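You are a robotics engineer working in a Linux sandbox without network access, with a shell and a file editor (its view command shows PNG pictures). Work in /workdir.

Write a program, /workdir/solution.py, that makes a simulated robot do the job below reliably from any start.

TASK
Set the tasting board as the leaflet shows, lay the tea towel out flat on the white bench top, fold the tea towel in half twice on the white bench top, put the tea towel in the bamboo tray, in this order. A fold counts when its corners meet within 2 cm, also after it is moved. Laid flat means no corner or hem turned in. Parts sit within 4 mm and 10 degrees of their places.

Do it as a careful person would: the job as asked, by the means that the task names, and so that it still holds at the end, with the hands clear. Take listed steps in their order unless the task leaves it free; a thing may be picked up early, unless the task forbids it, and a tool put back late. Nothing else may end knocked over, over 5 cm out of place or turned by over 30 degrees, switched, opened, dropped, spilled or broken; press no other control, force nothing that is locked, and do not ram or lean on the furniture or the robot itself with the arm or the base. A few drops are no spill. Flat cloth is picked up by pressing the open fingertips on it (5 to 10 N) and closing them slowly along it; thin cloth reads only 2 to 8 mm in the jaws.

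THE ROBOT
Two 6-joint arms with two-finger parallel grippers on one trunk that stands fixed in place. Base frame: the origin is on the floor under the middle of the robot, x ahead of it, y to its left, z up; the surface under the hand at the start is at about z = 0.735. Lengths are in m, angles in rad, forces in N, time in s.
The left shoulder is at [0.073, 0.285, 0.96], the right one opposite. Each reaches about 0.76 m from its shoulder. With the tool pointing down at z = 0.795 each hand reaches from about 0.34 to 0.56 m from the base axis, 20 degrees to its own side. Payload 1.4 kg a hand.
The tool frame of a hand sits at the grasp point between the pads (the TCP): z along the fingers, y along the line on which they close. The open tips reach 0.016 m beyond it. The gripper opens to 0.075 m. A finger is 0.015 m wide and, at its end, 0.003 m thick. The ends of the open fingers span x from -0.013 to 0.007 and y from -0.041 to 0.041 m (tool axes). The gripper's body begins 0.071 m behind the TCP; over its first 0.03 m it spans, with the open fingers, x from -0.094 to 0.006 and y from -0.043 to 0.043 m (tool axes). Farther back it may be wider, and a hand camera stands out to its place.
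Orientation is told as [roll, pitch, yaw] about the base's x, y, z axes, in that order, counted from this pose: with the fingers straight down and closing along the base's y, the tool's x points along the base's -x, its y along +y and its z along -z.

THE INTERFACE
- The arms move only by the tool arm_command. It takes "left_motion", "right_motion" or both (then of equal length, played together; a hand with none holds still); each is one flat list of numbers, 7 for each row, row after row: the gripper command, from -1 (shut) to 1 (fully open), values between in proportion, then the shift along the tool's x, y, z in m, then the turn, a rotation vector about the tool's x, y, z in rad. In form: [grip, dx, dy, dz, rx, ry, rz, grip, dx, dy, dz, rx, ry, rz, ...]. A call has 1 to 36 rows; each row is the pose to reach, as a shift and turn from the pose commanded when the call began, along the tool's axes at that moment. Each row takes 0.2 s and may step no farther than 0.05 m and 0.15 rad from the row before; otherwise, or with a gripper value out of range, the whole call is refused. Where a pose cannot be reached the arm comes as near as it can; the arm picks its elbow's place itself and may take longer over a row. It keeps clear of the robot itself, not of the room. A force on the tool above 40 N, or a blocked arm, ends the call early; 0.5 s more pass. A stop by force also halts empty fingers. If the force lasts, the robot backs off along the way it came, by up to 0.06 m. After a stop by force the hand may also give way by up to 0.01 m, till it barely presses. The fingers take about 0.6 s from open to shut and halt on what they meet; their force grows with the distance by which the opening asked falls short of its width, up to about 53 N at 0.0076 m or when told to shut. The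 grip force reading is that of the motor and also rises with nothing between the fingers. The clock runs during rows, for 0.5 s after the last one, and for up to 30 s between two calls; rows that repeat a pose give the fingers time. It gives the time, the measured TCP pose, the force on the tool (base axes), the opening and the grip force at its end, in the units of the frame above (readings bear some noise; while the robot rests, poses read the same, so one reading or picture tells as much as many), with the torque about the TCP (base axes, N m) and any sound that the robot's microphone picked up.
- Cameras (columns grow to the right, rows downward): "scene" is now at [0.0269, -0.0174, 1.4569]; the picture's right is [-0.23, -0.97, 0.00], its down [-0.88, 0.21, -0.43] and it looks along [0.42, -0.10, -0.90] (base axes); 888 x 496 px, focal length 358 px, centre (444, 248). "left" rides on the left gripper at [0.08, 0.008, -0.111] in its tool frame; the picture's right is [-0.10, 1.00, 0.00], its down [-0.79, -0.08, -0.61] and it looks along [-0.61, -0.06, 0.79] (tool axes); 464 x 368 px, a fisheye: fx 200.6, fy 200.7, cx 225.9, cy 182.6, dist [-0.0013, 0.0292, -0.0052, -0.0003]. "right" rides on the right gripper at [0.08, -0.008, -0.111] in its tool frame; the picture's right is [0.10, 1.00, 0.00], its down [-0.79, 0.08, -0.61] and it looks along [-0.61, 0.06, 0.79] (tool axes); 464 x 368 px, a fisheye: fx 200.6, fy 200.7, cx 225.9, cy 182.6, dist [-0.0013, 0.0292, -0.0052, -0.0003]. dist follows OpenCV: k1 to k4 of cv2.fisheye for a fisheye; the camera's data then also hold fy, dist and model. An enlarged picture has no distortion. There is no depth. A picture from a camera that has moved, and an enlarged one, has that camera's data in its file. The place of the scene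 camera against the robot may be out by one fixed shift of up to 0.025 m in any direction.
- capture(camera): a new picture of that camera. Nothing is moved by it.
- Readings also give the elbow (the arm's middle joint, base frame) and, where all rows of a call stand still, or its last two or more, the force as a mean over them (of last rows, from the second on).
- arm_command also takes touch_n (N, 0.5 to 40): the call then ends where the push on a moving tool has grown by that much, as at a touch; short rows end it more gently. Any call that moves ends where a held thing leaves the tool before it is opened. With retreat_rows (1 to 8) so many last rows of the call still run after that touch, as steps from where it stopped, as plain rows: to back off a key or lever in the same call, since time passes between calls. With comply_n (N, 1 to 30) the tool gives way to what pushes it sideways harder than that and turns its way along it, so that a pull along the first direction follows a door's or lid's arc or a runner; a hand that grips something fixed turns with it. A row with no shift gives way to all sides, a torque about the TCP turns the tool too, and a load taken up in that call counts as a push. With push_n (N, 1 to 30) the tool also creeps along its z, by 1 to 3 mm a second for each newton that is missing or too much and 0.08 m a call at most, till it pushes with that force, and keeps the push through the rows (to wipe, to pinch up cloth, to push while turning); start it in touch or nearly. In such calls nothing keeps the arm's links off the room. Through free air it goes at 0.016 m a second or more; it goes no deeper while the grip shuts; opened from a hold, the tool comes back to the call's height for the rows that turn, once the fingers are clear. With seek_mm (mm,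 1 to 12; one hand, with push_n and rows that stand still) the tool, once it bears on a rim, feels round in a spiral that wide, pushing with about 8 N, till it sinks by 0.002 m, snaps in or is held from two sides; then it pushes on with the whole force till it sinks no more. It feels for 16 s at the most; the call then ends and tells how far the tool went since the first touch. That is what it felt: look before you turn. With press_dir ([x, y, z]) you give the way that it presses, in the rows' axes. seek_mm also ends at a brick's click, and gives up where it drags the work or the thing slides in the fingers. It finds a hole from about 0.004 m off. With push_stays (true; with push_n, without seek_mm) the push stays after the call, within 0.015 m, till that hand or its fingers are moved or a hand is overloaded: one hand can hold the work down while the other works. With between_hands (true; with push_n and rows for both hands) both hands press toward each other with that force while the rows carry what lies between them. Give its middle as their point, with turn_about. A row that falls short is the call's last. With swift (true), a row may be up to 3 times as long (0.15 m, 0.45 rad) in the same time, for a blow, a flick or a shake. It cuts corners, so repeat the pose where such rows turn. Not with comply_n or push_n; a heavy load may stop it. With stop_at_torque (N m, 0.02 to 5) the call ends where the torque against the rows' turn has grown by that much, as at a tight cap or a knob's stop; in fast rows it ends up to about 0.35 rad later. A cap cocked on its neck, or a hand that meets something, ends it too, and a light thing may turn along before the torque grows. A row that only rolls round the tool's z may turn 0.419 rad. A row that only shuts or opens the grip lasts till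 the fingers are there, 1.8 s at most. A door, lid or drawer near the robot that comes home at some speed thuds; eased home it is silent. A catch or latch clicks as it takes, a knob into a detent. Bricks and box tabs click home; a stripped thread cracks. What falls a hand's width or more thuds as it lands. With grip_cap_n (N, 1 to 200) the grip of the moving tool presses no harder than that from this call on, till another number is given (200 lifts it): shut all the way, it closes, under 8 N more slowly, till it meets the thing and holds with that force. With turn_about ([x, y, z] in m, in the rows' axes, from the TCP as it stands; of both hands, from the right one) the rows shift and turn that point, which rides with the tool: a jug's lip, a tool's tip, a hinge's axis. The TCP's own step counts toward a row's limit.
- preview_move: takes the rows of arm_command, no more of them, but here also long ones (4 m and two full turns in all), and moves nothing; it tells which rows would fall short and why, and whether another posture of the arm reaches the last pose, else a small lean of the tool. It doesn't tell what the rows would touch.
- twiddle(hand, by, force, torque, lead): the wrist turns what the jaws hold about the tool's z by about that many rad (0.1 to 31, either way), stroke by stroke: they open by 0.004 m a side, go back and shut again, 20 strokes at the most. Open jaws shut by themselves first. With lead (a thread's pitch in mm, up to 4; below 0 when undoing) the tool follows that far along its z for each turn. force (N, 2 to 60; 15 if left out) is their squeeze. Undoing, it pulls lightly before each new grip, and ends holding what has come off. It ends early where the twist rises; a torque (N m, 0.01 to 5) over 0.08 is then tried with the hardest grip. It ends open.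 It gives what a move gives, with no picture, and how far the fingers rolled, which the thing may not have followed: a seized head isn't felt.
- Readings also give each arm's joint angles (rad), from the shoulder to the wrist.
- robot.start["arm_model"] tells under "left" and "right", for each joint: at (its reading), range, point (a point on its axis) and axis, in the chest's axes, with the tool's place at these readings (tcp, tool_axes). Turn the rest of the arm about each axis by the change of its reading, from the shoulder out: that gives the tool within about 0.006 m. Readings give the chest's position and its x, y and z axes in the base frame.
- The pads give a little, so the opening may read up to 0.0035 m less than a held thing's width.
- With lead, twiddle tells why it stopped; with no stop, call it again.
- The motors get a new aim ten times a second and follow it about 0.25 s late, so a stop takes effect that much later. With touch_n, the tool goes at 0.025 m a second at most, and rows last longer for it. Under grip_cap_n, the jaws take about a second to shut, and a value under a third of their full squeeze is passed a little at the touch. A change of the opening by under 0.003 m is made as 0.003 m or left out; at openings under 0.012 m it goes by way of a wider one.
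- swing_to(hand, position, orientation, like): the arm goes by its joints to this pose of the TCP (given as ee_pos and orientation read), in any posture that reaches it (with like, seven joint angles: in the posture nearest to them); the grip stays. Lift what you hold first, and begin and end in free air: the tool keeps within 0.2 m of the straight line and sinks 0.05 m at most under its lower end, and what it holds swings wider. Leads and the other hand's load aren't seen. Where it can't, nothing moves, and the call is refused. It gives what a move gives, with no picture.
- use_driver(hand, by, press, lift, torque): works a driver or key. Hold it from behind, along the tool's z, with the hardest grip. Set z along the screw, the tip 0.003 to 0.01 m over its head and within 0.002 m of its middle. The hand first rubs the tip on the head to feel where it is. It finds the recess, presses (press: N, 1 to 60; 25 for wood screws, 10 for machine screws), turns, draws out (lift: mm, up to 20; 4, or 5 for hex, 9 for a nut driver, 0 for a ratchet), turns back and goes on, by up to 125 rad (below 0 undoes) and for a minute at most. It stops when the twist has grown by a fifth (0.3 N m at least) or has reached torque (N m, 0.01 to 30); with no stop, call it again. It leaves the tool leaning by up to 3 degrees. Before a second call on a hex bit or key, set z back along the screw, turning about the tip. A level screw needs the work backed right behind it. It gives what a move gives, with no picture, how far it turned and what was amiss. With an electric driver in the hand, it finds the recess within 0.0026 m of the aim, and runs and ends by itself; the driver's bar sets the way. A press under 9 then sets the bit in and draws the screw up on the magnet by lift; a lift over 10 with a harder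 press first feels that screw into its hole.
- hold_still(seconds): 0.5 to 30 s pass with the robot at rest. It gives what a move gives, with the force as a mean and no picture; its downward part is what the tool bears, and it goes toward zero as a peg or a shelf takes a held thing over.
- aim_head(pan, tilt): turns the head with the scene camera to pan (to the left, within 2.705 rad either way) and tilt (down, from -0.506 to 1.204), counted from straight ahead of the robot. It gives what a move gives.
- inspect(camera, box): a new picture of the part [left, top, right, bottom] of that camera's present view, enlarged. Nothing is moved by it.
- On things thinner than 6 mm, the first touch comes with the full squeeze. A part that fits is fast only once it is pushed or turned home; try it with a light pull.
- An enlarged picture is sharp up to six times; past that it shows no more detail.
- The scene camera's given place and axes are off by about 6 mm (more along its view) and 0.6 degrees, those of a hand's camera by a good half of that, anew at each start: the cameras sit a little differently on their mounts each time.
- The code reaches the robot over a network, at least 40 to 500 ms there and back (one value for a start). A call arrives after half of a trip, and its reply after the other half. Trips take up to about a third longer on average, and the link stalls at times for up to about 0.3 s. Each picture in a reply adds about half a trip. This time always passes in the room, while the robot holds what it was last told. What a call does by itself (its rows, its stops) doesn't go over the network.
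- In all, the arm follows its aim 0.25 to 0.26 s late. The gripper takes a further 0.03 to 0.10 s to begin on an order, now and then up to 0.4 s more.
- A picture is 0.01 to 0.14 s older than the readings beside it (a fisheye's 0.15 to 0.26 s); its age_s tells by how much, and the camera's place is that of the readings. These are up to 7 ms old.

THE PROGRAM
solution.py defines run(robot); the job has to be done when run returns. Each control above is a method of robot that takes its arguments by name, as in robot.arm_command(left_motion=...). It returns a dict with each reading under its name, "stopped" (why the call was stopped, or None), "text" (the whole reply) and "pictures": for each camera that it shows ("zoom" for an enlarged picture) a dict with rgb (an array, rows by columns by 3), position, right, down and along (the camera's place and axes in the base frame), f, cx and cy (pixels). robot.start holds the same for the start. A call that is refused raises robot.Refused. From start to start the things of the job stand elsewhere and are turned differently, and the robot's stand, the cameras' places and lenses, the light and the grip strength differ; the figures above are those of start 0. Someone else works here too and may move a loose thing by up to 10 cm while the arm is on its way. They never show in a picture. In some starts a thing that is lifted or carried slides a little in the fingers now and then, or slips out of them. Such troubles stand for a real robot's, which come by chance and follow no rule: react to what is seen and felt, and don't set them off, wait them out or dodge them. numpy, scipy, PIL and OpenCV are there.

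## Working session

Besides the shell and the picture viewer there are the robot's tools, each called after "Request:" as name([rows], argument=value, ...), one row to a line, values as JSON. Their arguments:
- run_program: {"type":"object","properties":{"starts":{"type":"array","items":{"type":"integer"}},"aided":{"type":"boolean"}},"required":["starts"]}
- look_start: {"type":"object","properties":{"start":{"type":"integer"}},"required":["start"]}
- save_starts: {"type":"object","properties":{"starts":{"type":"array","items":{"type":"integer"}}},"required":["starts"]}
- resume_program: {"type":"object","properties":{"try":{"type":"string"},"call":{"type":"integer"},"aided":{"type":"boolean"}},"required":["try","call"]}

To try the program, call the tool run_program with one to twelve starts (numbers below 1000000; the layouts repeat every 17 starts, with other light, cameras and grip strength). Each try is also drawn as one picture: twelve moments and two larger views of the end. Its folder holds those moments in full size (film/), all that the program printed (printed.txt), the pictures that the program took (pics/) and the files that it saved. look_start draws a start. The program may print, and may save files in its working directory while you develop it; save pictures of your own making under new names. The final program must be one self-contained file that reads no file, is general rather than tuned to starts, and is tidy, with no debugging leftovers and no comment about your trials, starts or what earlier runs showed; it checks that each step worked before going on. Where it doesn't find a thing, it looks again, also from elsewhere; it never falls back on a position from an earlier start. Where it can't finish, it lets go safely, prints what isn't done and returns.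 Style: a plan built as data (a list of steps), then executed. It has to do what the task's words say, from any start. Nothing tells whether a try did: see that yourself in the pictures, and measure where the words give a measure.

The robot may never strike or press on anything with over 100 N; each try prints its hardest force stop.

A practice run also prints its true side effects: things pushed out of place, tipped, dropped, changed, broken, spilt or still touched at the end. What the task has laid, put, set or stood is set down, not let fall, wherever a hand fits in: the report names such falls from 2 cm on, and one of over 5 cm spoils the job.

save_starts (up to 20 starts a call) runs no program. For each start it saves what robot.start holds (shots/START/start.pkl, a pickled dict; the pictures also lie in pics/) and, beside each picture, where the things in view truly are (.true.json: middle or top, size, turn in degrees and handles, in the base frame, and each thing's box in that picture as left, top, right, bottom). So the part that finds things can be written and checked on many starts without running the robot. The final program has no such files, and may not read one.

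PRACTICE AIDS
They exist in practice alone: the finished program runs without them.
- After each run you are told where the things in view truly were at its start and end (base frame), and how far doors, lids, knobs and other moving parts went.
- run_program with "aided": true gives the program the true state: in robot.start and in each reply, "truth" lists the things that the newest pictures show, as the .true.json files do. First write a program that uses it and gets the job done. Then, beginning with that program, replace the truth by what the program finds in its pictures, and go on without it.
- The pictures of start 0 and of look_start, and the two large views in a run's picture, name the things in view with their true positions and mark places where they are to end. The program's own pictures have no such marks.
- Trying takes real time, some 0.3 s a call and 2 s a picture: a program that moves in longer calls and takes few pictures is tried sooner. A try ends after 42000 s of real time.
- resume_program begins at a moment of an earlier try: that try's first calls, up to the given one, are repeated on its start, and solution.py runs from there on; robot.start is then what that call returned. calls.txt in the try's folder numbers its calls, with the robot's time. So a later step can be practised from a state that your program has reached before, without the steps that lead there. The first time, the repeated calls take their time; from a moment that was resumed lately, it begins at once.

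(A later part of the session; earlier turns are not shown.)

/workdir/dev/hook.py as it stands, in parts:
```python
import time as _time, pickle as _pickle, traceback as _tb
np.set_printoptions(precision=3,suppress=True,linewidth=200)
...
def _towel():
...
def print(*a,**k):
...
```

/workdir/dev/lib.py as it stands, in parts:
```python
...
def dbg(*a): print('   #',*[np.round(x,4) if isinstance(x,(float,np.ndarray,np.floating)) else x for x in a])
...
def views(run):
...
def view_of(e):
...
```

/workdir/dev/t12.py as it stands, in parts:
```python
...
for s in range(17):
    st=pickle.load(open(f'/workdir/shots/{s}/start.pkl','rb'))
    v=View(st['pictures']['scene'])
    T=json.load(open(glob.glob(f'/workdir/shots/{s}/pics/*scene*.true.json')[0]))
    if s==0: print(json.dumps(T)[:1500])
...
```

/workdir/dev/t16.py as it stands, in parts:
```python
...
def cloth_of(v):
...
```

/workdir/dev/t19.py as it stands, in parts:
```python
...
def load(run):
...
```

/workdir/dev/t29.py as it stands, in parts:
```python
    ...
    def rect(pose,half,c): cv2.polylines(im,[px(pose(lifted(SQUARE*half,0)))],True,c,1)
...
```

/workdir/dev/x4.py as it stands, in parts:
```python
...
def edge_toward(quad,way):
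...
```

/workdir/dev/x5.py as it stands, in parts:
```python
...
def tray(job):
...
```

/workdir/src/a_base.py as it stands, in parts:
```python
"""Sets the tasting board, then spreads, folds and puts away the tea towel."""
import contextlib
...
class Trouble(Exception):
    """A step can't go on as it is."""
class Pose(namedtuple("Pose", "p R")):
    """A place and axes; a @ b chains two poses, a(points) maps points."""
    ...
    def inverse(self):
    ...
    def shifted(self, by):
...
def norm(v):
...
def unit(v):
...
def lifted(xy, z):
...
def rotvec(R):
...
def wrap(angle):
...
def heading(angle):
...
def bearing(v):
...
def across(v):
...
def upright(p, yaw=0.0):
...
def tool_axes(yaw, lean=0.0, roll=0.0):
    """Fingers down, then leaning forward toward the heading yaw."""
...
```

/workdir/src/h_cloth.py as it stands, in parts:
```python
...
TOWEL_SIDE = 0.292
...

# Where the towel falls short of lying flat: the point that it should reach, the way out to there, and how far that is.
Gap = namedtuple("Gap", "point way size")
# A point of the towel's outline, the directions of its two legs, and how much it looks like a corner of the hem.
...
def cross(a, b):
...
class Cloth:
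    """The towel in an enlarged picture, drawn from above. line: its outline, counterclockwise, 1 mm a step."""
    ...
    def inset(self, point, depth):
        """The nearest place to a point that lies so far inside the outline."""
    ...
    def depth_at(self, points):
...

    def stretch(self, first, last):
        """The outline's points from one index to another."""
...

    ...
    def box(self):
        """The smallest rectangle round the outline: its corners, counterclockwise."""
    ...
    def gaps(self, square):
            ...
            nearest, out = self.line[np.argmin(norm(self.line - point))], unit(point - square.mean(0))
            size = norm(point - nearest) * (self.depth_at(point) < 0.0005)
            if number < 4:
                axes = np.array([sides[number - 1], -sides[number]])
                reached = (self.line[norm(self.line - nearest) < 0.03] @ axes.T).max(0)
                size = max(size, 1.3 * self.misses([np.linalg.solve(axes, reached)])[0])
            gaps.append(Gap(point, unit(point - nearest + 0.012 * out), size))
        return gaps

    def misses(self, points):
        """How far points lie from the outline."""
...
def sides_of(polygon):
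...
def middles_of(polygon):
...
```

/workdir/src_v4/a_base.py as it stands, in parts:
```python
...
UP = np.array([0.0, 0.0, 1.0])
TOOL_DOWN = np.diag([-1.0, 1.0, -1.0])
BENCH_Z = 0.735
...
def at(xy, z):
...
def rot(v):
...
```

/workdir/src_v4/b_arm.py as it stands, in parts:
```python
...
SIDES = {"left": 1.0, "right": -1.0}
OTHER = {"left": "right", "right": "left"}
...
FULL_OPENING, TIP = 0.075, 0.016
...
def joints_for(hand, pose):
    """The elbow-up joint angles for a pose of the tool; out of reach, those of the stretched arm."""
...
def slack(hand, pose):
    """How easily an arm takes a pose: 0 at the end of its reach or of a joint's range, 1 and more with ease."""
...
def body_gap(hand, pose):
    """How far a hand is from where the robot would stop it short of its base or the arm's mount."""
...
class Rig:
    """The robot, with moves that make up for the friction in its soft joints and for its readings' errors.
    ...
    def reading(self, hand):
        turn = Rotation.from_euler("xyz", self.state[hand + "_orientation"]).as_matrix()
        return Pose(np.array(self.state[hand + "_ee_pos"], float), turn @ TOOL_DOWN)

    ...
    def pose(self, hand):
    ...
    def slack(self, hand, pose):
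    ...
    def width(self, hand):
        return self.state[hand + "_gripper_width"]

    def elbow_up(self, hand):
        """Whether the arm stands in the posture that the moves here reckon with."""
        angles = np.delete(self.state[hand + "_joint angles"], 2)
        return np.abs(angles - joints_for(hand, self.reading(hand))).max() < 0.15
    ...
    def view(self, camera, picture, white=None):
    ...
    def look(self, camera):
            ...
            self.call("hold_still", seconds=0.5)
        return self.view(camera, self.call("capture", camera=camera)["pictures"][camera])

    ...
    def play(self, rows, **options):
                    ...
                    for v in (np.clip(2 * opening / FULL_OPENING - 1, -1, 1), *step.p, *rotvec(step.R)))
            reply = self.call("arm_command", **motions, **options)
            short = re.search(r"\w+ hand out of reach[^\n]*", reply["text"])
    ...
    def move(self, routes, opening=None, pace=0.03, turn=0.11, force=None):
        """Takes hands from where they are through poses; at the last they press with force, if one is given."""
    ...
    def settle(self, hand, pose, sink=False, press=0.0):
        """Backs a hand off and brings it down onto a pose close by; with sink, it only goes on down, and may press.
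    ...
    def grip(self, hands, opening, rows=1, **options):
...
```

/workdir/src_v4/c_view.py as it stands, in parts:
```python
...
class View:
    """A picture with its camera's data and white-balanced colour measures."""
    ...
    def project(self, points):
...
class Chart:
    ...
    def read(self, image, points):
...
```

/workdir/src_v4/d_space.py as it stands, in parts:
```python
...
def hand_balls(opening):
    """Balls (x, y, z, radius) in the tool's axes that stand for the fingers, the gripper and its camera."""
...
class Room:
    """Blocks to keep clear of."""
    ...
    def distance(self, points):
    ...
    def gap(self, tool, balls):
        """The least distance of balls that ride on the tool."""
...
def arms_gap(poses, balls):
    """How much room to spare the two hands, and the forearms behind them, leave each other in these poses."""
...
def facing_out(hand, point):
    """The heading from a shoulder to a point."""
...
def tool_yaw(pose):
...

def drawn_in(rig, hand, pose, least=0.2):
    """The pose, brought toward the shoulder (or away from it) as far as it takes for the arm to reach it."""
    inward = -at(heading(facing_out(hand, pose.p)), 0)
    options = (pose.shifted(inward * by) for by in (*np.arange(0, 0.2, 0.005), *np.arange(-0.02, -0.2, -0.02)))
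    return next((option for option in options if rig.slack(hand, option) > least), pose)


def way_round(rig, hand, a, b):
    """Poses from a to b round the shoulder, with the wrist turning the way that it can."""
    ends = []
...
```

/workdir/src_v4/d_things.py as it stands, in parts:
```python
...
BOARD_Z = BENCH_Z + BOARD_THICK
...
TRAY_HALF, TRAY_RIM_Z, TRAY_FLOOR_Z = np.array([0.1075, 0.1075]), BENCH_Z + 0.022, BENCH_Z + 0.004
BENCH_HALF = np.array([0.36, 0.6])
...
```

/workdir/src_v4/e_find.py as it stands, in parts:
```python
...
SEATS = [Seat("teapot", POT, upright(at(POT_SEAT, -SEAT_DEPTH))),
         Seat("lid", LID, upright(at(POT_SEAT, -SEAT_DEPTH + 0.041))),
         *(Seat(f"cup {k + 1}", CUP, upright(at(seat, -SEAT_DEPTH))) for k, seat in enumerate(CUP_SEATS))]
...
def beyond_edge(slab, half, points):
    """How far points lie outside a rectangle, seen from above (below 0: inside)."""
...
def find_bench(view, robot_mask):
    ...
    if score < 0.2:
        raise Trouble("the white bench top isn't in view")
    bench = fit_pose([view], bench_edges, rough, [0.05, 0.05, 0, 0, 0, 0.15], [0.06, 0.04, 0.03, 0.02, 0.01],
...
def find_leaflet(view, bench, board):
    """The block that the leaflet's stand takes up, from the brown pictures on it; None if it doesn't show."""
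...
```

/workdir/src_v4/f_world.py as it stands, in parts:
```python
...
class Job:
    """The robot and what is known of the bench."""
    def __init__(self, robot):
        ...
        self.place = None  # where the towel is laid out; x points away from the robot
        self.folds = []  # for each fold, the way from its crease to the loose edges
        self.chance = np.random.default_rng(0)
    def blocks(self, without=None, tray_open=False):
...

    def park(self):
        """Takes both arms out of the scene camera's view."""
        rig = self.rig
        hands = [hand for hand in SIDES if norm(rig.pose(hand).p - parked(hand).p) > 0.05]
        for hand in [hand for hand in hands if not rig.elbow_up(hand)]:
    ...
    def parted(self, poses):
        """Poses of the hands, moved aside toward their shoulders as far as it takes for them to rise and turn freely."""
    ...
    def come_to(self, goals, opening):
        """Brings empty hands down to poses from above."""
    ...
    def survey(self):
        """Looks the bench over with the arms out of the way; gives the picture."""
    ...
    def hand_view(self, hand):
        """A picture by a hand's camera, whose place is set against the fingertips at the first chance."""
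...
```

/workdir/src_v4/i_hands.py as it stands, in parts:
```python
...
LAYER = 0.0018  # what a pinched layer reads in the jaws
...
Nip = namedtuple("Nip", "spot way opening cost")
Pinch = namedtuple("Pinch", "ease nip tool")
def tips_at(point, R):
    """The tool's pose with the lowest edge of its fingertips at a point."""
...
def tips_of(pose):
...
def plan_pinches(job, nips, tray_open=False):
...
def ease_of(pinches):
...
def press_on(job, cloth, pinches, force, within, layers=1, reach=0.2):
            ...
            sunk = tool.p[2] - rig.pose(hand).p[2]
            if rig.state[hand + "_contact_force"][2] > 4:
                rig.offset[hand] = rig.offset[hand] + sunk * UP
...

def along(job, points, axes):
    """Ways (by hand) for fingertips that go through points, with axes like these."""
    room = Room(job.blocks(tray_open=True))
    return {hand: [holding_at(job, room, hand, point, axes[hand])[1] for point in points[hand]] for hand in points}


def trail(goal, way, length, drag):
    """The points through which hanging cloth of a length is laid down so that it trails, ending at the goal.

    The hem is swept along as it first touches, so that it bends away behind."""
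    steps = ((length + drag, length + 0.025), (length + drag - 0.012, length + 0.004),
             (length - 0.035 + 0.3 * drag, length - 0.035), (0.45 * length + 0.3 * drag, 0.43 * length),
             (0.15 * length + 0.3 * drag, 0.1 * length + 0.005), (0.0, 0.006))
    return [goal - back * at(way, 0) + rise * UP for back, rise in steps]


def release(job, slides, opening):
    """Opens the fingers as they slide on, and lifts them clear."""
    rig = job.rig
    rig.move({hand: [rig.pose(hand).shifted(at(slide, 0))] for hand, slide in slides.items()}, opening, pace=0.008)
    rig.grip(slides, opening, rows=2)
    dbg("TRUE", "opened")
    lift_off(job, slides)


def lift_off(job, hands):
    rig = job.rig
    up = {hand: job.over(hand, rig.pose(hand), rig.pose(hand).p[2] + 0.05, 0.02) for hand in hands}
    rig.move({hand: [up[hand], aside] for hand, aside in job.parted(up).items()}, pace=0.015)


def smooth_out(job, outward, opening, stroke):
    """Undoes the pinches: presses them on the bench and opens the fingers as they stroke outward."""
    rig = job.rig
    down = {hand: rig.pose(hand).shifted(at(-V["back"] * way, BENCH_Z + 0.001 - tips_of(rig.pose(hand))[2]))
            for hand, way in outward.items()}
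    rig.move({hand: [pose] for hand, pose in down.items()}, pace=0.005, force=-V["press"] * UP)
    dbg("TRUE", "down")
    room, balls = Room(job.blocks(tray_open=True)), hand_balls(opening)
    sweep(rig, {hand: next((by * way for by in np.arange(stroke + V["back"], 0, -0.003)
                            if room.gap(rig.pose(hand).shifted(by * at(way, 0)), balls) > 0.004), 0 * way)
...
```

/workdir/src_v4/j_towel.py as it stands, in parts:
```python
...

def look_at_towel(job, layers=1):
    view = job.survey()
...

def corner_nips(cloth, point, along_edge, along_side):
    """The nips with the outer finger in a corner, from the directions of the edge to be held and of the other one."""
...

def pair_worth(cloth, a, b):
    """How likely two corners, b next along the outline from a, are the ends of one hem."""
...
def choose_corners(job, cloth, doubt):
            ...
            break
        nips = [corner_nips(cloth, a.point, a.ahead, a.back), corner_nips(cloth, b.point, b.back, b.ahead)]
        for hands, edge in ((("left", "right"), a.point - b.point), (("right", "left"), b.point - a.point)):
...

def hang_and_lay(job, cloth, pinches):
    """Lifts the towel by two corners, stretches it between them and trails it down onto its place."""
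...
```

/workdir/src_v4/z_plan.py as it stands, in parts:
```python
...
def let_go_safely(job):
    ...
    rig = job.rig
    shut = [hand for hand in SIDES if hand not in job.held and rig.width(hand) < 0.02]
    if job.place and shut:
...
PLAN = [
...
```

View /workdir/pics/a.png

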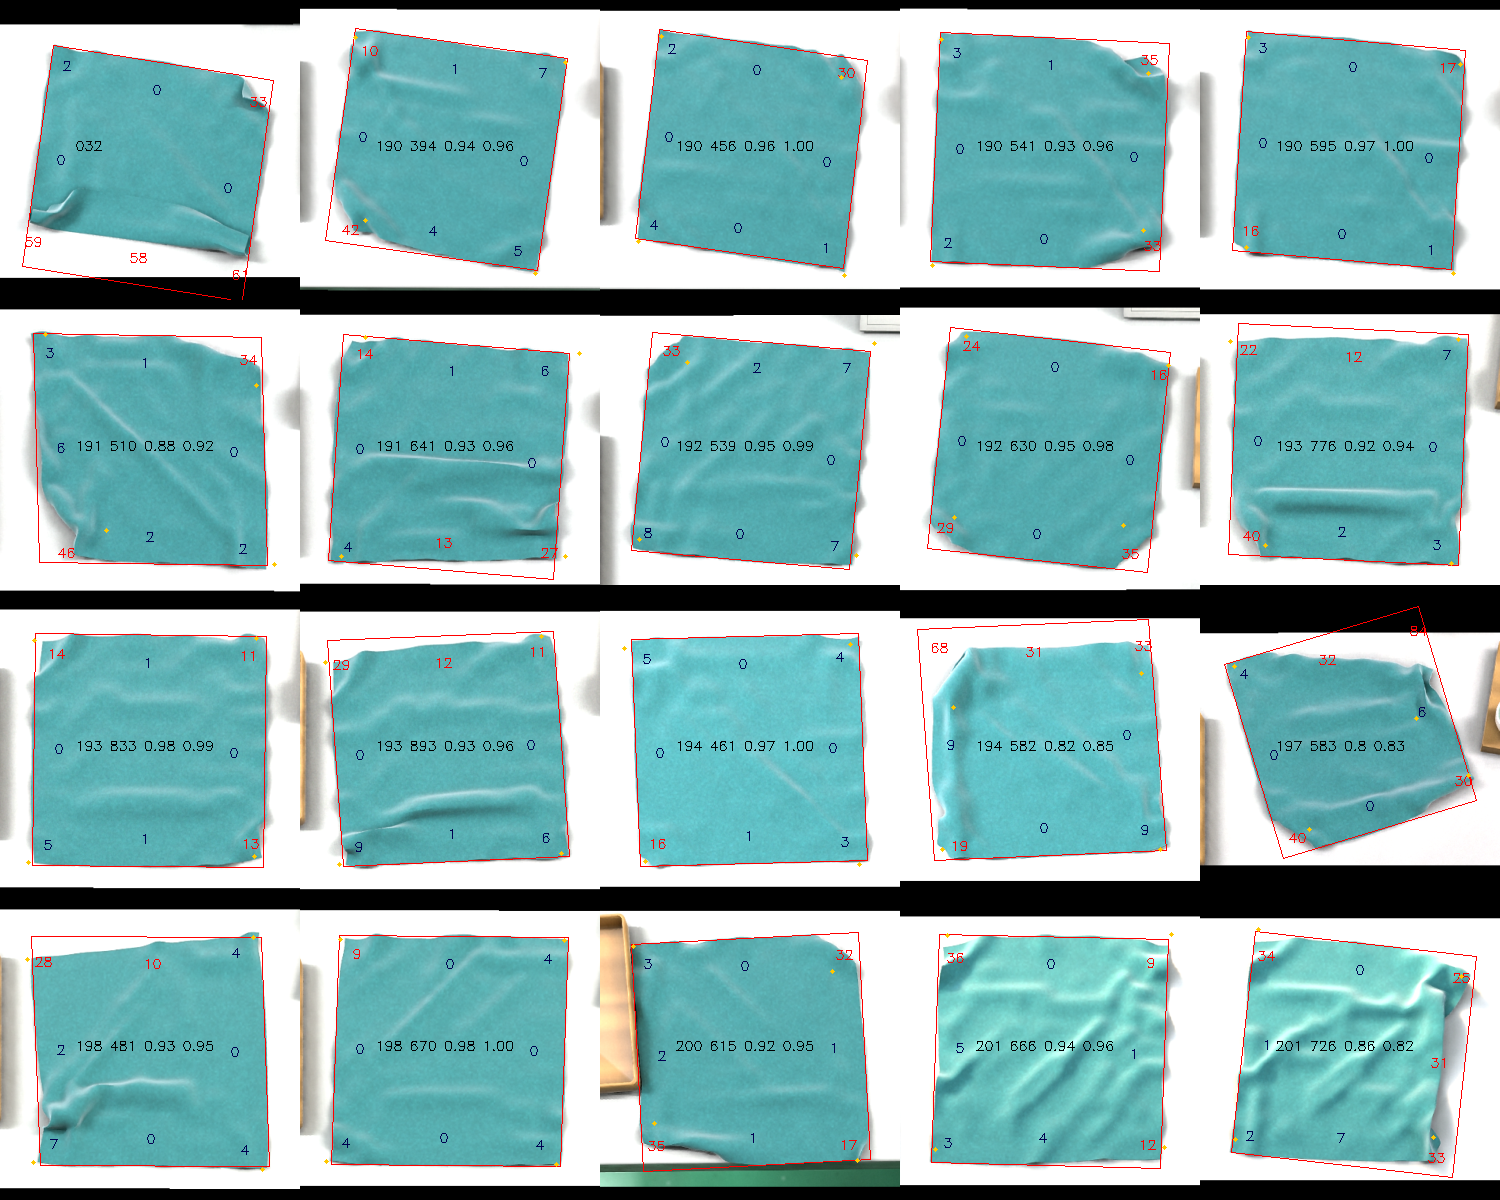

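```bash
cd /workdir; python3 - <<'E'
p='src/d_space.py'; s=open(p).read()
old=s[s.index('def drawn_in'):s.index('def way_round')]
new='''def drawn_in(rig, hand, pose, least=0.2):
    """The pose, brought toward the shoulder, or else away from the robot, as far as it takes for the arm to reach it."""
    out = at(heading(facing_out(hand, pose.p)), 0)
    shifts = [*np.outer(np.arange(0, 0.2, 0.005), -out), *np.outer(np.arange(0.01, 0.1, 0.01), [1, 0, 0]),
              *np.outer(np.arange(0.02, 0.2, 0.02), out)]
    return next((pose.shifted(by) for by in shifts if rig.slack(hand, pose.shifted(by)) > least), pose)


'''
s=s.replace(old,new); open(p,'w').write(s)

p='src/h_cloth.py'; s=open(p).read()
s=s.replace('''# Where the towel falls short of lying flat: the point that it should reach, the way out to there, and how far that is.
Gap = namedtuple("Gap", "point way size")''','''# Where the towel falls short of lying flat: the point that it should reach, the way out to there, how far that is,
# and how much of a corner's tip is missing.
Gap = namedtuple("Gap", "point way size cut")''')
s=s.replace('''            size = norm(point - nearest) * (self.depth_at(point) < 0.0005)
''','''            size, cut = norm(point - nearest) * (self.depth_at(point) < 0.0005), 0.0
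''')
s=s.replace('''                size = max(size, 1.3 * self.misses([np.linalg.solve(axes, reached)])[0])
            gaps.append(Gap(point, unit(point - nearest + 0.012 * out), size))''','''                cut = self.misses([np.linalg.solve(axes, reached)])[0]
            gaps.append(Gap(point, unit(point - nearest + 0.012 * out), size, cut))''')
open(p,'w').write(s)

p='src/i_hands.py'; s=open(p).read()
s=s[:s.index('def along(job')]+'''def along(job, points, axes):
    """Ways (by hand) for fingertips that go through points, with axes like these."""
    room = Room(job.blocks(tray_open=True))
    return {hand: [holding_at(job, room, hand, point, axes[hand])[1] for point in points[hand]] for hand in points}


def release(job, slides, opening):
    """Opens the fingers as they slide on, and lifts them clear."""
    rig = job.rig
    push_on(rig, {hand: [rig.pose(hand).shifted(at(slide, 0))] for hand, slide in slides.items()}, opening=opening, pace=0.008)
    rig.grip(slides, opening, rows=2)
    dbg("TRUE", "opened")
    lift_off(job, slides)


def lift_off(job, hands):
    rig = job.rig
    up = {hand: job.over(hand, rig.pose(hand), rig.pose(hand).p[2] + 0.05, 0.02) for hand in hands}
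    push_on(rig, {hand: [up[hand], aside] for hand, aside in job.parted(up).items()}, pace=0.015)


def smooth_out(job, outward, opening):
    """Undoes the pinches: presses them on the bench and opens the fingers as they stroke outward."""
    rig = job.rig
    down = {hand: rig.pose(hand).shifted(at(-0.004 * way, BENCH_Z + 0.001 - tips_of(rig.pose(hand))[2]))
            for hand, way in outward.items()}
    rig.move({hand: [pose] for hand, pose in down.items()}, pace=0.005, force=-5 * UP)
    room, balls = Room(job.blocks(tray_open=True)), hand_balls(opening)
    sweep(rig, {hand: next((by * way for by in np.arange(opening / 2 + 0.012, 0, -0.003)
                            if room.gap(rig.pose(hand).shifted(by * at(way, 0)), balls) > 0.004), 0 * way)
                for hand, way in outward.items()}, opening, 8)
    dbg("TRUE", "opened")
    lift_off(job, outward)


def upper_side(pose):
    """The way from the lower finger of a tilted hand to the upper one."""
    return pose.R[:, 1] * np.clip(pose.R[2, 1] / 0.2, -1, 1)


def slip_out(job, hands, steps, opening):
    """Lifts the upper finger of tilted hands off the towel and draws the lower one out from under it, by these steps."""
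    rig = job.rig
    push_on(rig, {hand: [rig.pose(hand).shifted(upper_side(rig.pose(hand)) * opening / 2)] for hand in hands},
            opening=opening, pace=0.004)
    rig.grip(hands, opening, rows=3)
    dbg("TRUE", "opened")
    poses = {hand: rig.pose(hand) for hand in hands}
    push_on(rig, along(job, {hand: tips_of(pose) + np.array(steps) for hand, pose in poses.items()},
                       {hand: pose.R for hand, pose in poses.items()}), pace=0.01)
    dbg("TRUE", "out")
    lift_off(job, hands)
'''
open(p,'w').write(s)

p='src/j_towel.py'; s=open(p).read()
keep=lambda a,b: s[s.index(a):s.index(b)]
new='''# ---------------------------------------------------------------- laying the towel out flat

INSET = 0.01  # how far inside the towel's edge the fingertips stand
CORNER_OPENING = 0.048


'''+keep('def look_at_towel','def corner_nips')+'''def corner_nips(cloth, point, along_edge, along_side, best_angle):
    """The nips with the outer finger in a corner, from the directions of the edge to be held and of the other one."""
    outer, nips, side = cloth.inset(point, INSET), [], np.sign(cross(along_edge, along_side))
    for angle in np.arange(-1, 8) * np.pi / 12 + 0.05:
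        inward = heading(bearing(along_edge) + side * angle)
        if cloth.depth_at(outer + np.outer([0.5, 1], CORNER_OPENING * inward)).min() > 0.6 * INSET:
            nips.append(Nip(outer + CORNER_OPENING / 2 * inward, -inward, CORNER_OPENING, 0.9 * abs(angle - best_angle)))
    return nips


'''+keep('def pair_worth','def hang_and_lay').replace("a.ahead, a.back)",'a.ahead, a.back, V["angle"])').replace("b.back, b.ahead)",'b.back, b.ahead, V["angle"])')+'''def hang_up(job, cloth, pinches):
    """Lifts the towel by two corners and stretches it between them over its place.

    Gives the turn that this took, and how far the hands are apart."""
    rig, place = job.rig, job.place
    pinch(job, cloth, pinches, 7.0, 0.005, inward=1.0, reach=0.08)
    _, edge = held_edge({hand: tips_of(rig.pose(hand)) for hand in SIDES})
    turn, high = wrap(bearing(place.R[:, 1]) - bearing(edge)), at(place.p, BENCH_Z + 1.08 * TOWEL_SIDE)
    axes, apart = lift_by_edge(job, pinches, high, turn), norm(edge)
    for wanted in np.arange(apart + 0.012, 1.4 * TOWEL_SIDE, 0.02):
        haul(job, along(job, side_by_side([high], wanted * place.R[:, 1]), axes), pace=0.01)
        apart = norm(tips_of(rig.pose("left")) - tips_of(rig.pose("right")))
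        if wanted - apart > 0.012:
            break
    dbg("TRUE", "hung", apart)
    return turn, max(apart - 0.003, 0.16)


def trail_down(job, pinches, turn, apart, way, ahead):
    """Lays the hanging towel on its place, going this way; so much of it will lie ahead of the fingers.

    The hem is swept along as it first touches, so that it bends away behind."""
    place, length, drag = job.place, TOWEL_SIDE - min(ahead, 0.03), 0.06
    goal = place.p + way * (TOWEL_SIDE / 2 - ahead)
    steps = ((length + drag, length + 0.03), (length + drag - 0.012, length + 0.008), (length - 0.035 + 0.4 * drag, length - 0.031),
             (0.45 * length + 0.3 * drag, 0.45 * length), (0.15 * length + 0.3 * drag, 0.1 * length + 0.009), (0.0, 0.009))
    ways = along(job, side_by_side([goal - back * way + rise * UP for back, rise in steps], apart * place.R[:, 1]),
                 {hand: rot(UP * turn) @ tool_axes(tool_yaw(pinches[hand].tool), 0.1) for hand in SIDES})
    haul(job, {hand: way[:1] for hand, way in ways.items()})
    job.rig.grip(SIDES, 0.0, rows=3)
    haul(job, {hand: way[1:] for hand, way in ways.items()}, pace=0.025)
    dbg("TRUE", "laid")


def lay_out(job, cloth, pinches):
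    """Lifts the towel by two corners and lays it down again, with the same face up."""
    middle, edge = held_edge({hand: each.nip.spot for hand, each in pinches.items()})
    way = job.place.R[:, 0] * np.sign(cross(edge, cloth.middle - middle))
    turn, apart = hang_up(job, cloth, pinches)
    outward = {hand: (rot(UP * turn) @ at(pinches[hand].nip.way, 0))[:2] for hand in SIDES}
    ahead = INSET + CORNER_OPENING * np.clip(np.mean([out @ way[:2] for out in outward.values()]), 0, 1)
    trail_down(job, pinches, turn, apart, way, ahead)
    smooth_out(job, outward, CORNER_OPENING)


def far_hem_pinches(job, cloth, square):
    """Pinches at the ends of the far hem, beside any corner that is turned in, closing along that hem."""
    nips, gaps = {}, cloth.gaps(square)
    for hand, corner, other, near in (("right", 1, 2, 0), ("left", 2, 1, 3)):
        edge, side = unit(square[other] - square[corner]), unit(square[near] - square[corner])
        nips[hand] = corner_nips(cloth, square[corner] + 1.4 * min(gaps[corner].cut, 0.03) * edge, edge, side, 0.0)
    pinches = plan_pinches(job, nips)
    return pinches if pinches and can_pinch(job, pinches) else None


def turn_over(job, cloth, pinches):
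    """Lifts the towel by its far hem and lays it down toward the robot, so that what was tucked under lies on top."""
    way = -job.place.R[:, 0]
    trail_down(job, pinches, *hang_up(job, cloth, pinches), way, V["flap"])
    release(job, {hand: 0.02 * way for hand in SIDES}, 0.02)


def stroke(job, cloth, square, gap):
    """Pins the towel with one finger while the other one strokes out toward a gap; False if no hand can."""
    narrow, inward = 0.008, unit(square.mean(0) - gap.point)
    apex = gap.point - gap.size * gap.way + 0.028 * (inward - (inward @ gap.way) * gap.way)
    nips, back = [], max(gap.size + V["behind"], 0.062 - gap.size)
    for angle in np.arange(-3, 4) * 0.26:
        way = heading(bearing(gap.way) + angle)
        pin = apex - back / math.cos(0.8 * angle) * way
        if cloth.depth_at(pin) > 0.012:
            nips.append(Nip(pin + FULL_OPENING / 2 * way, way, FULL_OPENING, abs(angle)))
    pinches = max((plan_pinches(job, {hand: nips}) for hand in SIDES), key=ease_of)
    if not pinches or not can_pinch(job, pinches):
        return False
    (hand, (_, nip, tool)), travel = *pinches.items(), (FULL_OPENING - narrow) / 2
    nip = nip._replace(spot=nip.spot - travel * nip.way, opening=narrow)
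    tool = tips_at(at(nip.spot, BENCH_Z + 0.001), rot(np.cross(at(nip.way, 0), UP) * V["roll"]) @ tool.R)
    dbg("stroke", hand, gap.point, gap.way, gap.size, gap.cut, nip.way, V["roll"], V["press"])
    press_on(job, cloth, {hand: Pinch(0.0, nip, tool)}, V["press"], 0.006, reach=0.15)
    sweep(job.rig, {hand: (travel + 0.004) * nip.way}, FULL_OPENING, 10)
    dbg("TRUE", "stroked", job.hand_view(hand) and 0)
    lift_off(job, [hand])
    return True


def flaw(gap, leeway=0.0):
    """Over 1 where a gap tells of a corner or hem that is turned in."""
    return max(gap.size / (0.01 + leeway), gap.cut / 0.007)


def stroke_flat(job, cloth, near_hem):
    """Strokes out every flap that gives way; gives the towel as it then lies, and its square."""
    before, strokes = np.full(8, np.inf), np.zeros(8)
    while True:
        square = cloth.square(job.place.yaw, near_hem)
        gaps = cloth.gaps(square)
        dbg("gaps", *[f"{g.size * 1e3:.0f}/{g.cut * 1e3:.0f}" for g in gaps], cloth.area / TOWEL_SIDE ** 2)
        flaws = np.array([flaw(gap) for gap in gaps])
        worth = flaws * (flaws < before - 0.4) * (strokes < 4) * np.array([gap.size < 0.07 for gap in gaps])
        for number in sorted(np.flatnonzero(worth > 1), key=lambda k: (k > 3, strokes[k], -worth[k])):
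            before[number], strokes[number] = flaws[number], strokes[number] + 1
            next_stroke()
            if stroke(job, cloth, square, gaps[number]):
                break
        else:
            return cloth, square
        cloth = look_at_towel(job)


def spread(job):
    """Lays the towel out flat."""
    job.survey()
    for hand in SIDES:
        tune(job, hand)
    job.folds, turned = [], False
    for attempt in range(14):
        cloth = look_at_towel(job)
        job.place, pinches = choose_place(job), None
        if cloth.area > (0.68 if turned else 0.8) * TOWEL_SIDE ** 2:
            cloth, square = stroke_flat(job, cloth, 0.0 if turned else 1.0)
            gaps = cloth.gaps(square)
            if next_round(max(flaw(gap, 0.002 + 0.0005 * attempt) for gap in gaps) < 1):
                return
            if max(gap.size for gap in gaps) < 0.06:
                pinches = far_hem_pinches(job, cloth, square)
        turned = bool(pinches)
        dbg("LAY", "over" if turned else "out")
        if turned:
            turn_over(job, cloth, pinches)
        else:
            lay_out(job, cloth, choose_corners(job, cloth, 0.1 * min(attempt, 4)))
    raise Trouble("the towel doesn't come out flat")


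def put_cloth_down(job, hands):
    """Lowers whatever these hands still hold of the towel onto the bench, and lets it go."""
    rig = job.rig
    holding = [hand for hand in hands if rig.width(hand) > 0.35 * LAYER and rig.pose(hand).p[2] > BENCH_Z + 0.05]
    if len(holding) == 1:
        empty = OTHER[holding[0]]
        rig.grip([empty], 0.036)
        job.park([empty])
    if holding:
        tips = {hand: tips_of(rig.pose(hand)) for hand in holding}
        middle = sum(tips.values()) / len(tips)
        over = at(job.place.p + 0.05 * job.place.R[:, 0], max(middle[2], BENCH_Z + 0.1))
        down = at(job.place.p - 0.07 * job.place.R[:, 0], BENCH_Z + 0.02)
        points = {hand: [p + at(tip - middle, 0) for p in (over, (over + down) / 2, down)] for hand, tip in tips.items()}
        push_on(rig, along(job, points, {hand: tool_axes(tool_yaw(rig.pose(hand)), 0.1) for hand in holding}))
    release(job, {hand: np.zeros(2) for hand in holding or hands}, 0.036)
'''
open(p,'w').write(new)

open('src/k_folds.py','w').write('''# ---------------------------------------------------------------- folding the towel and putting it away

TILT = 0.8  # how far the fingers point back as they lay a crease down

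# How a fold is made: the layers that it starts from, the pinch's opening and force, how far the hems hang over the
# bench, and how high the fingertips end.
Fold = namedtuple("Fold", "layers opening force clear end")
FIRST_FOLD, SECOND_FOLD = Fold(1, 0.043, 7.0, 0.025, 0.005), Fold(2, 0.043, 11.0, 0.04, 0.007)

# Where the held towel is to be: the place of the fingertips' middle, its turn since it was taken, and the fingers' tilt.
Stage = namedtuple("Stage", "point turn tilt")


def middle_of(pinches):
    return np.mean([each.nip.spot for each in pinches.values()], 0)


def held_poses(job, room, pinches, stage):
    """By hand, the strain and the pose at a stage."""
    spin, middle = rot(UP * stage.turn), middle_of(pinches)
    return {hand: holding_at(job, room, hand, stage.point + spin @ at(each.nip.spot - middle, 0), rot(stage.tilt) @ spin @ each.tool.R)
            for hand, each in pinches.items()}


def move_held(job, pinches, stages, pace=0.02):
    room = Room(job.blocks(tray_open=True))
    poses = [held_poses(job, room, pinches, stage) for stage in stages]
    haul(job, {hand: [each[hand][1] for each in poses] for hand in pinches}, pace=pace)


def laying_stages(fold, goal, way, turn):
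    """The stages that trail the doubled towel down, going this way, till the fingertips are at the goal."""
    length, drag, tilt = (TOWEL_SIDE - fold.opening) / 2, 0.03, TILT * np.cross(UP, way)
    steps = ((length + drag + 0.04, length + fold.clear, 0.0), (length + drag + 0.02, length + 0.004, 0.1),
             (length + drag - 0.03, length - 0.03, 0.3), (0.45 * length + drag, 0.45 * length, 0.75),
             (0.12 * length + drag, 0.1 * length + fold.end, 1.0), (0.8 * drag, fold.end + 0.002, 1.0), (0.0, fold.end, 1.0))
    return [Stage(at(goal - back * way[:2], BENCH_Z + rise), turn, share * tilt) for back, rise, share in steps]


def choose_lay(job, fold, pinches, width, way, turn, goals):
    """The stages for the goal, among these with their costs, that has most room for the towel and suits the arms best."""
    solid, room, best = Room(job.blocks()), Room(job.blocks(tray_open=True)), (np.inf, None)

    def crowding(goal):
        corners = np.array([goal + ahead * way[:2] + side * width / 2 * across(way)
                            for ahead, side in ((0.025, -1), (0.025, 1), (-0.2, 1), (-0.2, -1))])
        border = lifted(border_of(corners), BENCH_Z)
        return 30 * (max(0.035 - solid.distance(border).min(), 0) + max(0.03 + beyond_edge(job.bench, BENCH_HALF, border).max(), 0))

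    for cost, goal in sorted(((cost + crowding(goal), goal) for cost, goal in goals), key=lambda option: option[0]):
        if cost >= best[0]:
            break
        stages = laying_stages(fold, goal, way, turn)
        checks = ((stages[0], 0.3), (stages[-1], 1.0), (stages[-1]._replace(point=stages[-1].point + 0.04 * way), 0.5))
        cost += sum(weight * strain for stage, weight in checks for strain, _ in held_poses(job, room, pinches, stage).values())
        best = min(best, (cost, stages), key=lambda option: option[0])
    dbg("lay plan", best[0], best[1][-1].point, way, turn)
    return best[1]


def fold_by_crease(job, cloth, fold, pinches, stages, way):
    """Lifts the towel by the line of its crease, so that the halves hang together, and trails them down."""
    first, level = stages[0], np.zeros(3)
    start, top = at(middle_of(pinches), BENCH_Z), at(middle_of(pinches), first.point[2])
    pinch(job, cloth, pinches, fold.force, 0.002, fold.layers)
    move_held(job, pinches, [Stage(start + share * (top - start), 0.0, level) for share in (0.3, 0.65, 1.0)])
    dbg("TRUE", "hung", [job.hand_view(hand) and 0 for hand in pinches])
    move_held(job, pinches, [Stage(top + share * (first.point - top), share * first.turn, level) for share in (0.33, 0.66, 1.0)])
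    job.rig.grip(pinches, 0.0, rows=3)
    move_held(job, pinches, stages[1:], pace=0.015)
    dbg("TRUE", "laid", [job.rig.pose(h).R[:, 2].round(2).tolist() for h in pinches])
    slip_out(job, pinches, [0.045 * way + 0.006 * UP], 0.01 + 0.002 * fold.layers)
    job.folds.append(way[:2])


def into_tray(job):
    """The way along one of the tray's sides that leads from the towel's place into it."""
    ways = heading(job.tray.yaw + np.arange(4) * np.pi / 2)
    return ways[np.argmax(ways @ (job.tray.p - job.place.p)[:2])]


def middle_pinch(job, fold, middle, way):
    return plan_pinches(job, {"left": [Nip(middle, way, fold.opening, 0.0)]})


def fold_once(job):
    """Folds the flat towel so that its crease lies toward the robot."""
    cloth, place, fold = look_at_towel(job), job.place, FIRST_FOLD._replace(**V["f1"])
    ends = middles_of(cloth.square(place.yaw))[[0, 2]]
    line = unit(ends[1] - ends[0])
    nips = [[Nip(cloth.edge_toward(np.mean(ends, 0), side * line) - side * 0.009 * line, across(line), fold.opening, 0.0)]
            for side in (-1, 1)]
    pinches = plan_pinches(job, dict(zip(("right", "left"), nips)))
    if not pinches:
        raise Trouble("the towel's sides are out of reach")
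    way, goals = -place.R[:, 0], []
    for offset in itertools.product(np.arange(-0.06, 0.03, 0.015), np.arange(-0.03, 0.07, 0.02)):
        goal = place([*offset, 0])[:2]
        ease = ease_of(middle_pinch(job, SECOND_FOLD, goal - 0.05 * way[:2], across(way)))
        goals.append((1.5 * min(1 - ease, 2), goal))
    turn = wrap(bearing(way) - bearing(across(line)))
    fold_by_crease(job, cloth, fold, pinches, choose_lay(job, fold, pinches, TOWEL_SIDE, way, turn, goals), way)
    cloth = look_at_towel(job, 2)
    dbg("FOLD1", sides_of(cloth.quad()), sides_of(cloth.box()), cloth.misses(cloth.quad()))


def fold_again(job):
    """Folds the doubled towel so that its new crease lies toward the tray."""
    cloth, fold, way = look_at_towel(job, 2), SECOND_FOLD._replace(**V["f2"]), at(into_tray(job), 0)
    quad = cloth.quad()
    long = np.argmax(sides_of(quad))
    line = unit(quad[long - 3] - quad[long] + quad[long - 1] - quad[long - 2])
    line = line * np.sign(line @ way[:2])
    pinches = middle_pinch(job, fold, quad.mean(0), line)
    if not pinches:
        raise Trouble("the towel's middle is out of reach")
    goals = [(3 * abs(aside) + 3 * abs(before - 0.125), job.tray.p[:2] - (TRAY_HALF[0] + before) * way[:2] + aside * across(way))
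             for before in (0.095, 0.11, 0.125, 0.14) for aside in np.arange(-4, 5) * 0.02]
    turn = wrap(bearing(way) - bearing(line))
    fold_by_crease(job, cloth, fold, pinches, choose_lay(job, fold, pinches, TOWEL_SIDE / 2, way, turn, goals), way)
    cloth = look_at_towel(job, 4)
    dbg("FOLD2", sides_of(cloth.quad()), sides_of(cloth.box()), cloth.misses(cloth.quad()))


def scoop(job, cloth, pinches, out):
    """Slides the lower finger of a tilted hand under the folded towel's crease, and shuts the other one on it."""
    rig, opening = job.rig, 0.03
    (hand, each), = pinches.items()
    start = Stage(at(each.nip.spot + 0.045 * out[:2], BENCH_Z + 0.001), 0.0, TILT * np.cross(UP, out))
    shut = held_poses(job, Room(job.blocks(tray_open=True)), pinches, start)[hand][1]
    wide = shut.shifted(upper_side(shut) * opening / 2)
    job.come_to({hand: wide.shifted(0.04 * UP)}, opening)
    for height in (0.02, 0.008):
        sight_cloth(job, hand, cloth, each.nip.spot, 0.2, [0.007, 0.007, 0.003])
        rig.settle(hand, wide.shifted(height * UP))
    rig.settle(hand, wide, sink=True, press=3.0)
    dbg("TRUE", "down", (rig.pose(hand).p - wide.p) * 1e3, rig.state[hand + "_contact_force"])
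    sweep(rig, {hand: -0.055 * out}, opening, 7)
    dbg("TRUE", "round", job.hand_view(hand) and 0)
    now = rig.pose(hand)
    push_on(rig, {hand: [now.shifted(0.003 * UP - upper_side(now) * opening / 2)]}, opening=0.0, pace=0.003)
    rig.grip([hand], 0.0, rows=3, grip_cap_n=200)
    dbg("TRUE", "shut")
    if rig.width(hand) < 2.5 * LAYER:
        raise Trouble("the fingers didn't get round the folded towel")


def put_in_tray(job):
    """Takes the folded towel by its last crease and draws it low over the rim into the tray."""
    cloth, way = look_at_towel(job, 4), at(into_tray(job), 0)
    quad = cloth.quad()
    crease = np.argmax(middles_of(quad) @ job.folds[-1])
    out = at(-across(unit(quad[crease - 3] - quad[crease])), 0)
    pinches = plan_pinches(job, {"left": [Nip(middles_of(quad)[crease] - 0.028 * out[:2], out[:2], 0.03, 0.0)]})
    if not pinches:
        raise Trouble("the folded towel is out of reach")
    scoop(job, cloth, pinches, out)
    now, turn, tilt = tips_of(job.rig.pose("left")), wrap(bearing(way) - bearing(out)), TILT * np.cross(UP, way)
    goal = at(job.tray.p, TRAY_FLOOR_Z + 0.007) + rot(UP * turn) @ at(now[:2] - cloth.box().mean(0), 0)
    rim = at(goal - 0.17 * way, BENCH_Z + 0.05)
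    move_held(job, pinches, [Stage(now + (rim - now) * [0.4, 0.4, 0.7], turn / 2, rot(-UP * turn / 2) @ tilt),
                             *(Stage(point, turn, tilt) for point in (rim, rim + 0.09 * way, goal - 0.03 * way + 0.015 * UP, goal))], 0.012)
    dbg("TRUE", "laid")
    slip_out(job, pinches, [0.02 * way + 0.012 * UP, 0.035 * way + 0.04 * UP], 0.014)
    cloth = look_at_towel(job, 6)
    dbg("TRAY", sides_of(cloth.quad()), sides_of(cloth.box()), job.tray.inverse()(lifted(cloth.box(), 0))[:, :2].tolist())
''')

p='src/h_cloth.py'; s=open(p).read()
s=s.replace('''    def stretch(self, first, last):''','''    def edge_toward(self, point, way):
        """Where the outline is met, going this way from a point inside it."""
        points = point + np.outer(np.arange(0, TOWEL_SIDE, 0.0005), way)
        return points[np.argmax(self.depth_at(points) < 0.0005)]

    def stretch(self, first, last):''')
open(p,'w').write(s)
p='src/f_world.py'; s=open(p).read()
s=s.replace('''    def park(self):
        """Takes both arms out of the scene camera's view."""
        rig = self.rig
        hands = [hand for hand in SIDES if''','''    def park(self, hands=SIDES):
        """Takes the arms out of the scene camera's view."""
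        rig = self.rig
        hands = [hand for hand in hands if''')
s=s.replace("# for each fold, the way from its crease to the loose edges","# for each fold, the way from the loose edges to its crease")
open(p,'w').write(s)
p='src/z_plan.py'; s=open(p).read()
s=s.replace("if hand not in job.held and rig.width(hand) < 0.02]","if hand not in job.held and rig.opening[hand] < 0.001]")
open(p,'w').write(s)
E
cd dev; cat > x2.py <<'E'
import os
START=int(os.getcwd().rsplit('start',1)[1].split('_')[0]) if 'start' in os.getcwd() else 0
H=np.pi/2
V=dict(angle=H/2,flap=0.035,behind=0.018,roll=0.01,press=9.0,f1={},f2={},tea=True,least=0,most=8,skip=0)
STROKES=[]; VARIANTS={}
exec(open('/workdir/dev/variants.py').read())
V.update(VARIANTS.get(START,{}))
_R=dict(n=0,s=0)
def next_round(flat):
    n=_R['n']; _R['n']+=1; dbg('FLAT',flat)
    return flat and n>=V['least'] or n>=V['most']
def next_stroke():
    _R['s']+=1
    if STROKES: V.update(STROKES[(START+_R['s'])%len(STROKES)])
def main(robot):
    job=Job(robot); dbg('V',START,V)
    for number,step in enumerate(PLAN):
        if step.action is place_part and not V['tea']: continue
        if 0<number<V['skip']: continue
        dbg('STEP',step.name)
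        if V['skip'] and not job.place and number:
            job.place=choose_place(job)
            for hand in SIDES: tune(job,hand)
        ok=carry_out(job,step._replace(tries=8) if step.action is spread else step)
        t=_towel()
        if t and step.action in (spread,fold_once,fold_again,put_in_tray):
            C=np.array(t['own_corners']); print(step.action.__name__,ok,t.get('lies_open'),(np.sort(norm(C[:,None]-C)[np.triu_indices(4,1)])*1000).round().astype(int))
        if not ok and step.action is not place_part: break
E
cat > variants.py <<'E'
VARIANTS={192:dict(tea=False)}
E
cat > mock.py <<'E'
"""kinematic dry run of the towel steps on synthetic towels"""
import lib
from t16 import *
import json,time
exec(open('x2.py').read().split('def main')[0]); lib.V=V; lib.next_stroke=next_stroke; V0=dict(V)
exec(open('mockbot.py').read())
if __name__=='__main__':
    lib.dbg=lambda *a:None
    W=views('010_start2'); heap=cloth_of(view_of(W[292]))
    for s in [int(a) for a in sys.argv[1:]]:
        rb,job=setup(s%17)
        if s%17==14: job.leaflet=None
        job.park(); job.place=P=choose_place(job); print(s,P.p[:2].round(2),end=' ')
        h=TOWEL_SIDE/2; rect=lambda x0,x1,y0,y1:P(lifted([[x0,y0],[x1,y0],[x1,y1],[x0,y1]],0))[:,:2]
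        def lay(c): job.park(); lay_out(job,c,choose_corners(job,c,0))
        def over(c):
            job.park(); p=far_hem_pinches(job,c,c.square(P.yaw))
            if not p: raise Trouble('no far hem')
            turn_over(job,c,p)
        def strokes(c,near):
            sq=c.square(P.yaw,near); out=''
            for g in c.gaps(sq):
                if flaw(g)>1: job.park(); out+='y' if stroke(job,c,sq,g) else 'N'
            if 'N' in out: raise Trouble(out)
        if s%17!=8: trial('heap',rb,lay,heap)
        trial('over',rb,over,synth(rect(-h,h,-h,h)))
        e=0.03; trial('ears',rb,strokes,synth(P(lifted([[-h,-h+e],[-h+e,-h],[h-e,-h],[h,-h+e],[h,h-e],[h-e,h],[-h+e,h],[-h,h-e]],0))[:,:2]),1)
        trial('hem',rb,strokes,synth(rect(-h+.035,h,-h,h)),0)
        L={}; pl=choose_lay
        def spy(job,fold,p,w,way,turn,goals): L['p']=pl(job,fold,p,w,way,turn,goals); L['way']=way; L['pin']=p; return L['p']
        lib.choose_lay=spy
        def laid(w): way=L['way']; g=L['p'][-1].point+way*0.02; u=across(way[:2]); return synth(np.array([g[:2]-b*way[:2]+e*w*u for b,e in ((0,-1),(0,1),(h,1),(h,-1))]))
        def seq(*cs):
            it=iter(cs); lib.look_at_towel=lambda job,l=1:(job.park(),next(it)())[1]
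        def show(): print(L['p'][-1].point[:2].round(2),*['%.2f'%x for x,_ in held_poses(job,rb.room,L['pin'],L['p'][-1]).values()],end=' ')
        seq(lambda:synth(rect(-h,h,-h,h)),lambda:laid(h)); trial('f1',rb,fold_once,job)
        if job.folds: show(); c=laid(h); seq(lambda:c,lambda:laid(h/2)); trial('f2',rb,fold_again,job)
        if len(job.folds)==2: show(); c=laid(h/2); seq(lambda:c,lambda:c); trial('tray',rb,put_in_tray,job)
        lib.choose_lay=pl; print()
E
python3 - <<'E'
s=open('/workdir/src_v4/../dev/mock.py').read()
E
cat > mockbot.py <<'E'
class Robot:
    class Refused(Exception): pass
    def __init__(s,st):
        s.start={k:v for k,v in st.items() if k!='pictures'}; s.st=dict(s.start); s.worst=9; s.rows=0; s.gap=1; s.room=None; s.clear=1
        s.P={h:Rig(s).reading(h) for h in SIDES}
    def preview_move(s,**k): return dict(text='')
    def arm_command(s,**k):
        rows={}; where=[f.name for f in __import__('traceback').extract_stack() if f.name not in('move','play','call','_c','arm_command','trial','<module>','push_on','haul')][-2:]
        for h in SIDES:
            if h+'_motion' not in k: continue
            R=np.reshape(k[h+'_motion'],(-1,7)); assert len(R)<=36; P0=s.P[h]; last=P0; rows[h]=[]
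            for r in R:
                P=P0@Pose(r[1:4],rot(r[4:])); assert norm(P.p-last.p)<0.0501 and norm(rotvec(last.R.T@P.R))<0.1501; last=P; A=P; P=P.shifted(UP*max(BENCH_Z+0.001-tips_of(P)[2],0)); rows[h].append(P)
                w=min(slack(h,P),body_gap(h,A)/0.015)
                if w<s.worst: s.worst=w; s.swhere=(h[0],P.p.round(2).tolist(),*where)
                if s.room:
                    B=hand_balls(max((r[0]+1)/2*.075,0.002)); g=s.room.gap(P,B)
                    if g<s.clear: s.clear=g; s.where=(h[0],P.p.round(2).tolist(),int(np.argmin([Room([b]).gap(P,B) for b in s.room.blocks])),*where)
            s.P[h]=A; s.st[h+'_ee_pos']=P.p; s.st[h+'_orientation']=Rotation.from_matrix(P.R@TOOL_DOWN).as_euler('xyz'); s.st[h+'_gripper_width']=max((r[0]+1)/2*.075,0.006)
            s.st[h+"_contact_force"]=[0,0,0]; s.st[h+'_joint angles']=np.insert(joints_for(h,P),2,0)
        s.rows+=len(R)
        for i in range(0,len(R),2):
            g=arms_gap({h:rows[h][i] if h in rows else s.P[h] for h in SIDES},hand_balls(0.02))
            if g<s.gap: s.gap=g; s.gwhere=where
        return dict(s.st,stopped=None,text='')
def synth(poly):
    mid=np.mean(poly,0); pic=dict(position=[*mid,1.5],right=[0,-1,0],down=[-1,0,0],along=[0,0,-1],f=900,cx=300,cy=300,rgb=np.full((600,600,3),200,np.uint8))
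    v=View(pic,np.full(3,200.)); cv2.fillPoly(pic['rgb'],[np.round(v.project(lifted(poly,BENCH_Z))).astype(np.int32)],(70,140,138)); return Cloth(View(pic,np.full(3,200.)),lifted(poly,BENCH_Z))
def setup(s):
    st=pickle.load(open(f'/workdir/shots/{s}/start.pkl','rb')); rb=Robot(st); job=Job(rb)
    T={t['name']:t for t in json.load(open(glob.glob(f'/workdir/shots/{s}/pics/*scene*.true.json')[0]))['things']}
    b=T['white bench top']; job.bench=upright(b['top'],np.radians(b['yaw']+90)); b=T['tasting board']; job.board=upright(at(b['centre'],BOARD_Z),np.radians(b['yaw']))
    job.tray=upright(at(job.bench([-0.16,0.335,0]),BENCH_Z),job.bench.yaw); job.placed={x.name:x.place for x in SEATS}
    job.leaflet=find_leaflet(View(st['pictures']['scene']),job.bench,job.board) if s!=14 else None; job.sighted=set(SIDES); job.survey=job.park; job.hand_view=lambda h:None
    rb.room=Room(job.blocks(tray_open=True)); return rb,job
lib.sight_cloth=lambda *a:None
def trial(name,rb,f,*a):
    rb.worst,rb.gap,rb.clear,rb.rows=9,1,1,0; t=time.time()
    try: f(*a); r=''
    except Trouble as x: r=str(x)
    bad=[f'slack {rb.worst:.2f} {rb.swhere}']*int(rb.worst<-0.1) if rb.worst<9 else []
    if rb.clear<0.002: bad.append(f'clear {rb.clear*1e3:.0f} {rb.where}')
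    if rb.gap<0: bad.append(f'gap {rb.gap*1e3:.0f} {rb.gwhere}')
    print(name+('['+' '.join(bad+[r]).replace("'",'')+']' if bad or r else ''),end=' ')
E
time python3 mock.py 0 2 5
```

```text
0 [ 0.41 -0.09] heap[slack -0.13 (l, [0.54, 0.03, 0.75], pinch, sweep) gap -23 [hang_up, pinch] ] over[clear -1 (l, [0.28, 0.1, 0.76], 8, turn_over, release) ] ears hem[slack -0.13 (l, [0.35, -0.23, 0.77], press_on, settle) ] f1 [ 0.43 -0.06] 0.00 0.00 f2 [ 0.36 -0.01] 0.00 tray 
2 [ 0.45 -0.  ] heap[slack -0.13 (l, [0.54, 0.03, 0.75], pinch, sweep) clear -6 (l, [0.56, 0.2, 0.75], 8, smooth_out, sweep) gap -23 [hang_up, pinch] ] over[slack -0.13 (r, [0.58, -0.1, 0.75], pinch, sweep) ] ears hem f1 [0.42 0.03] 0.00 0.00 f2 [0.46 0.09] 0.00 tray 
5 [0.4 0.1] heap[slack -0.13 (r, [0.5, -0.05, 0.75], pinch, sweep) ] over ears hem[slack -0.13 (r, [0.34, 0.24, 0.76], press_on, settle) ] f1 [0.4  0.13] 0.00 0.00 f2 [0.36 0.19] 0.00 tray 
real	0m18.815s
user	0m18.146s
sys	0m0.297s
```

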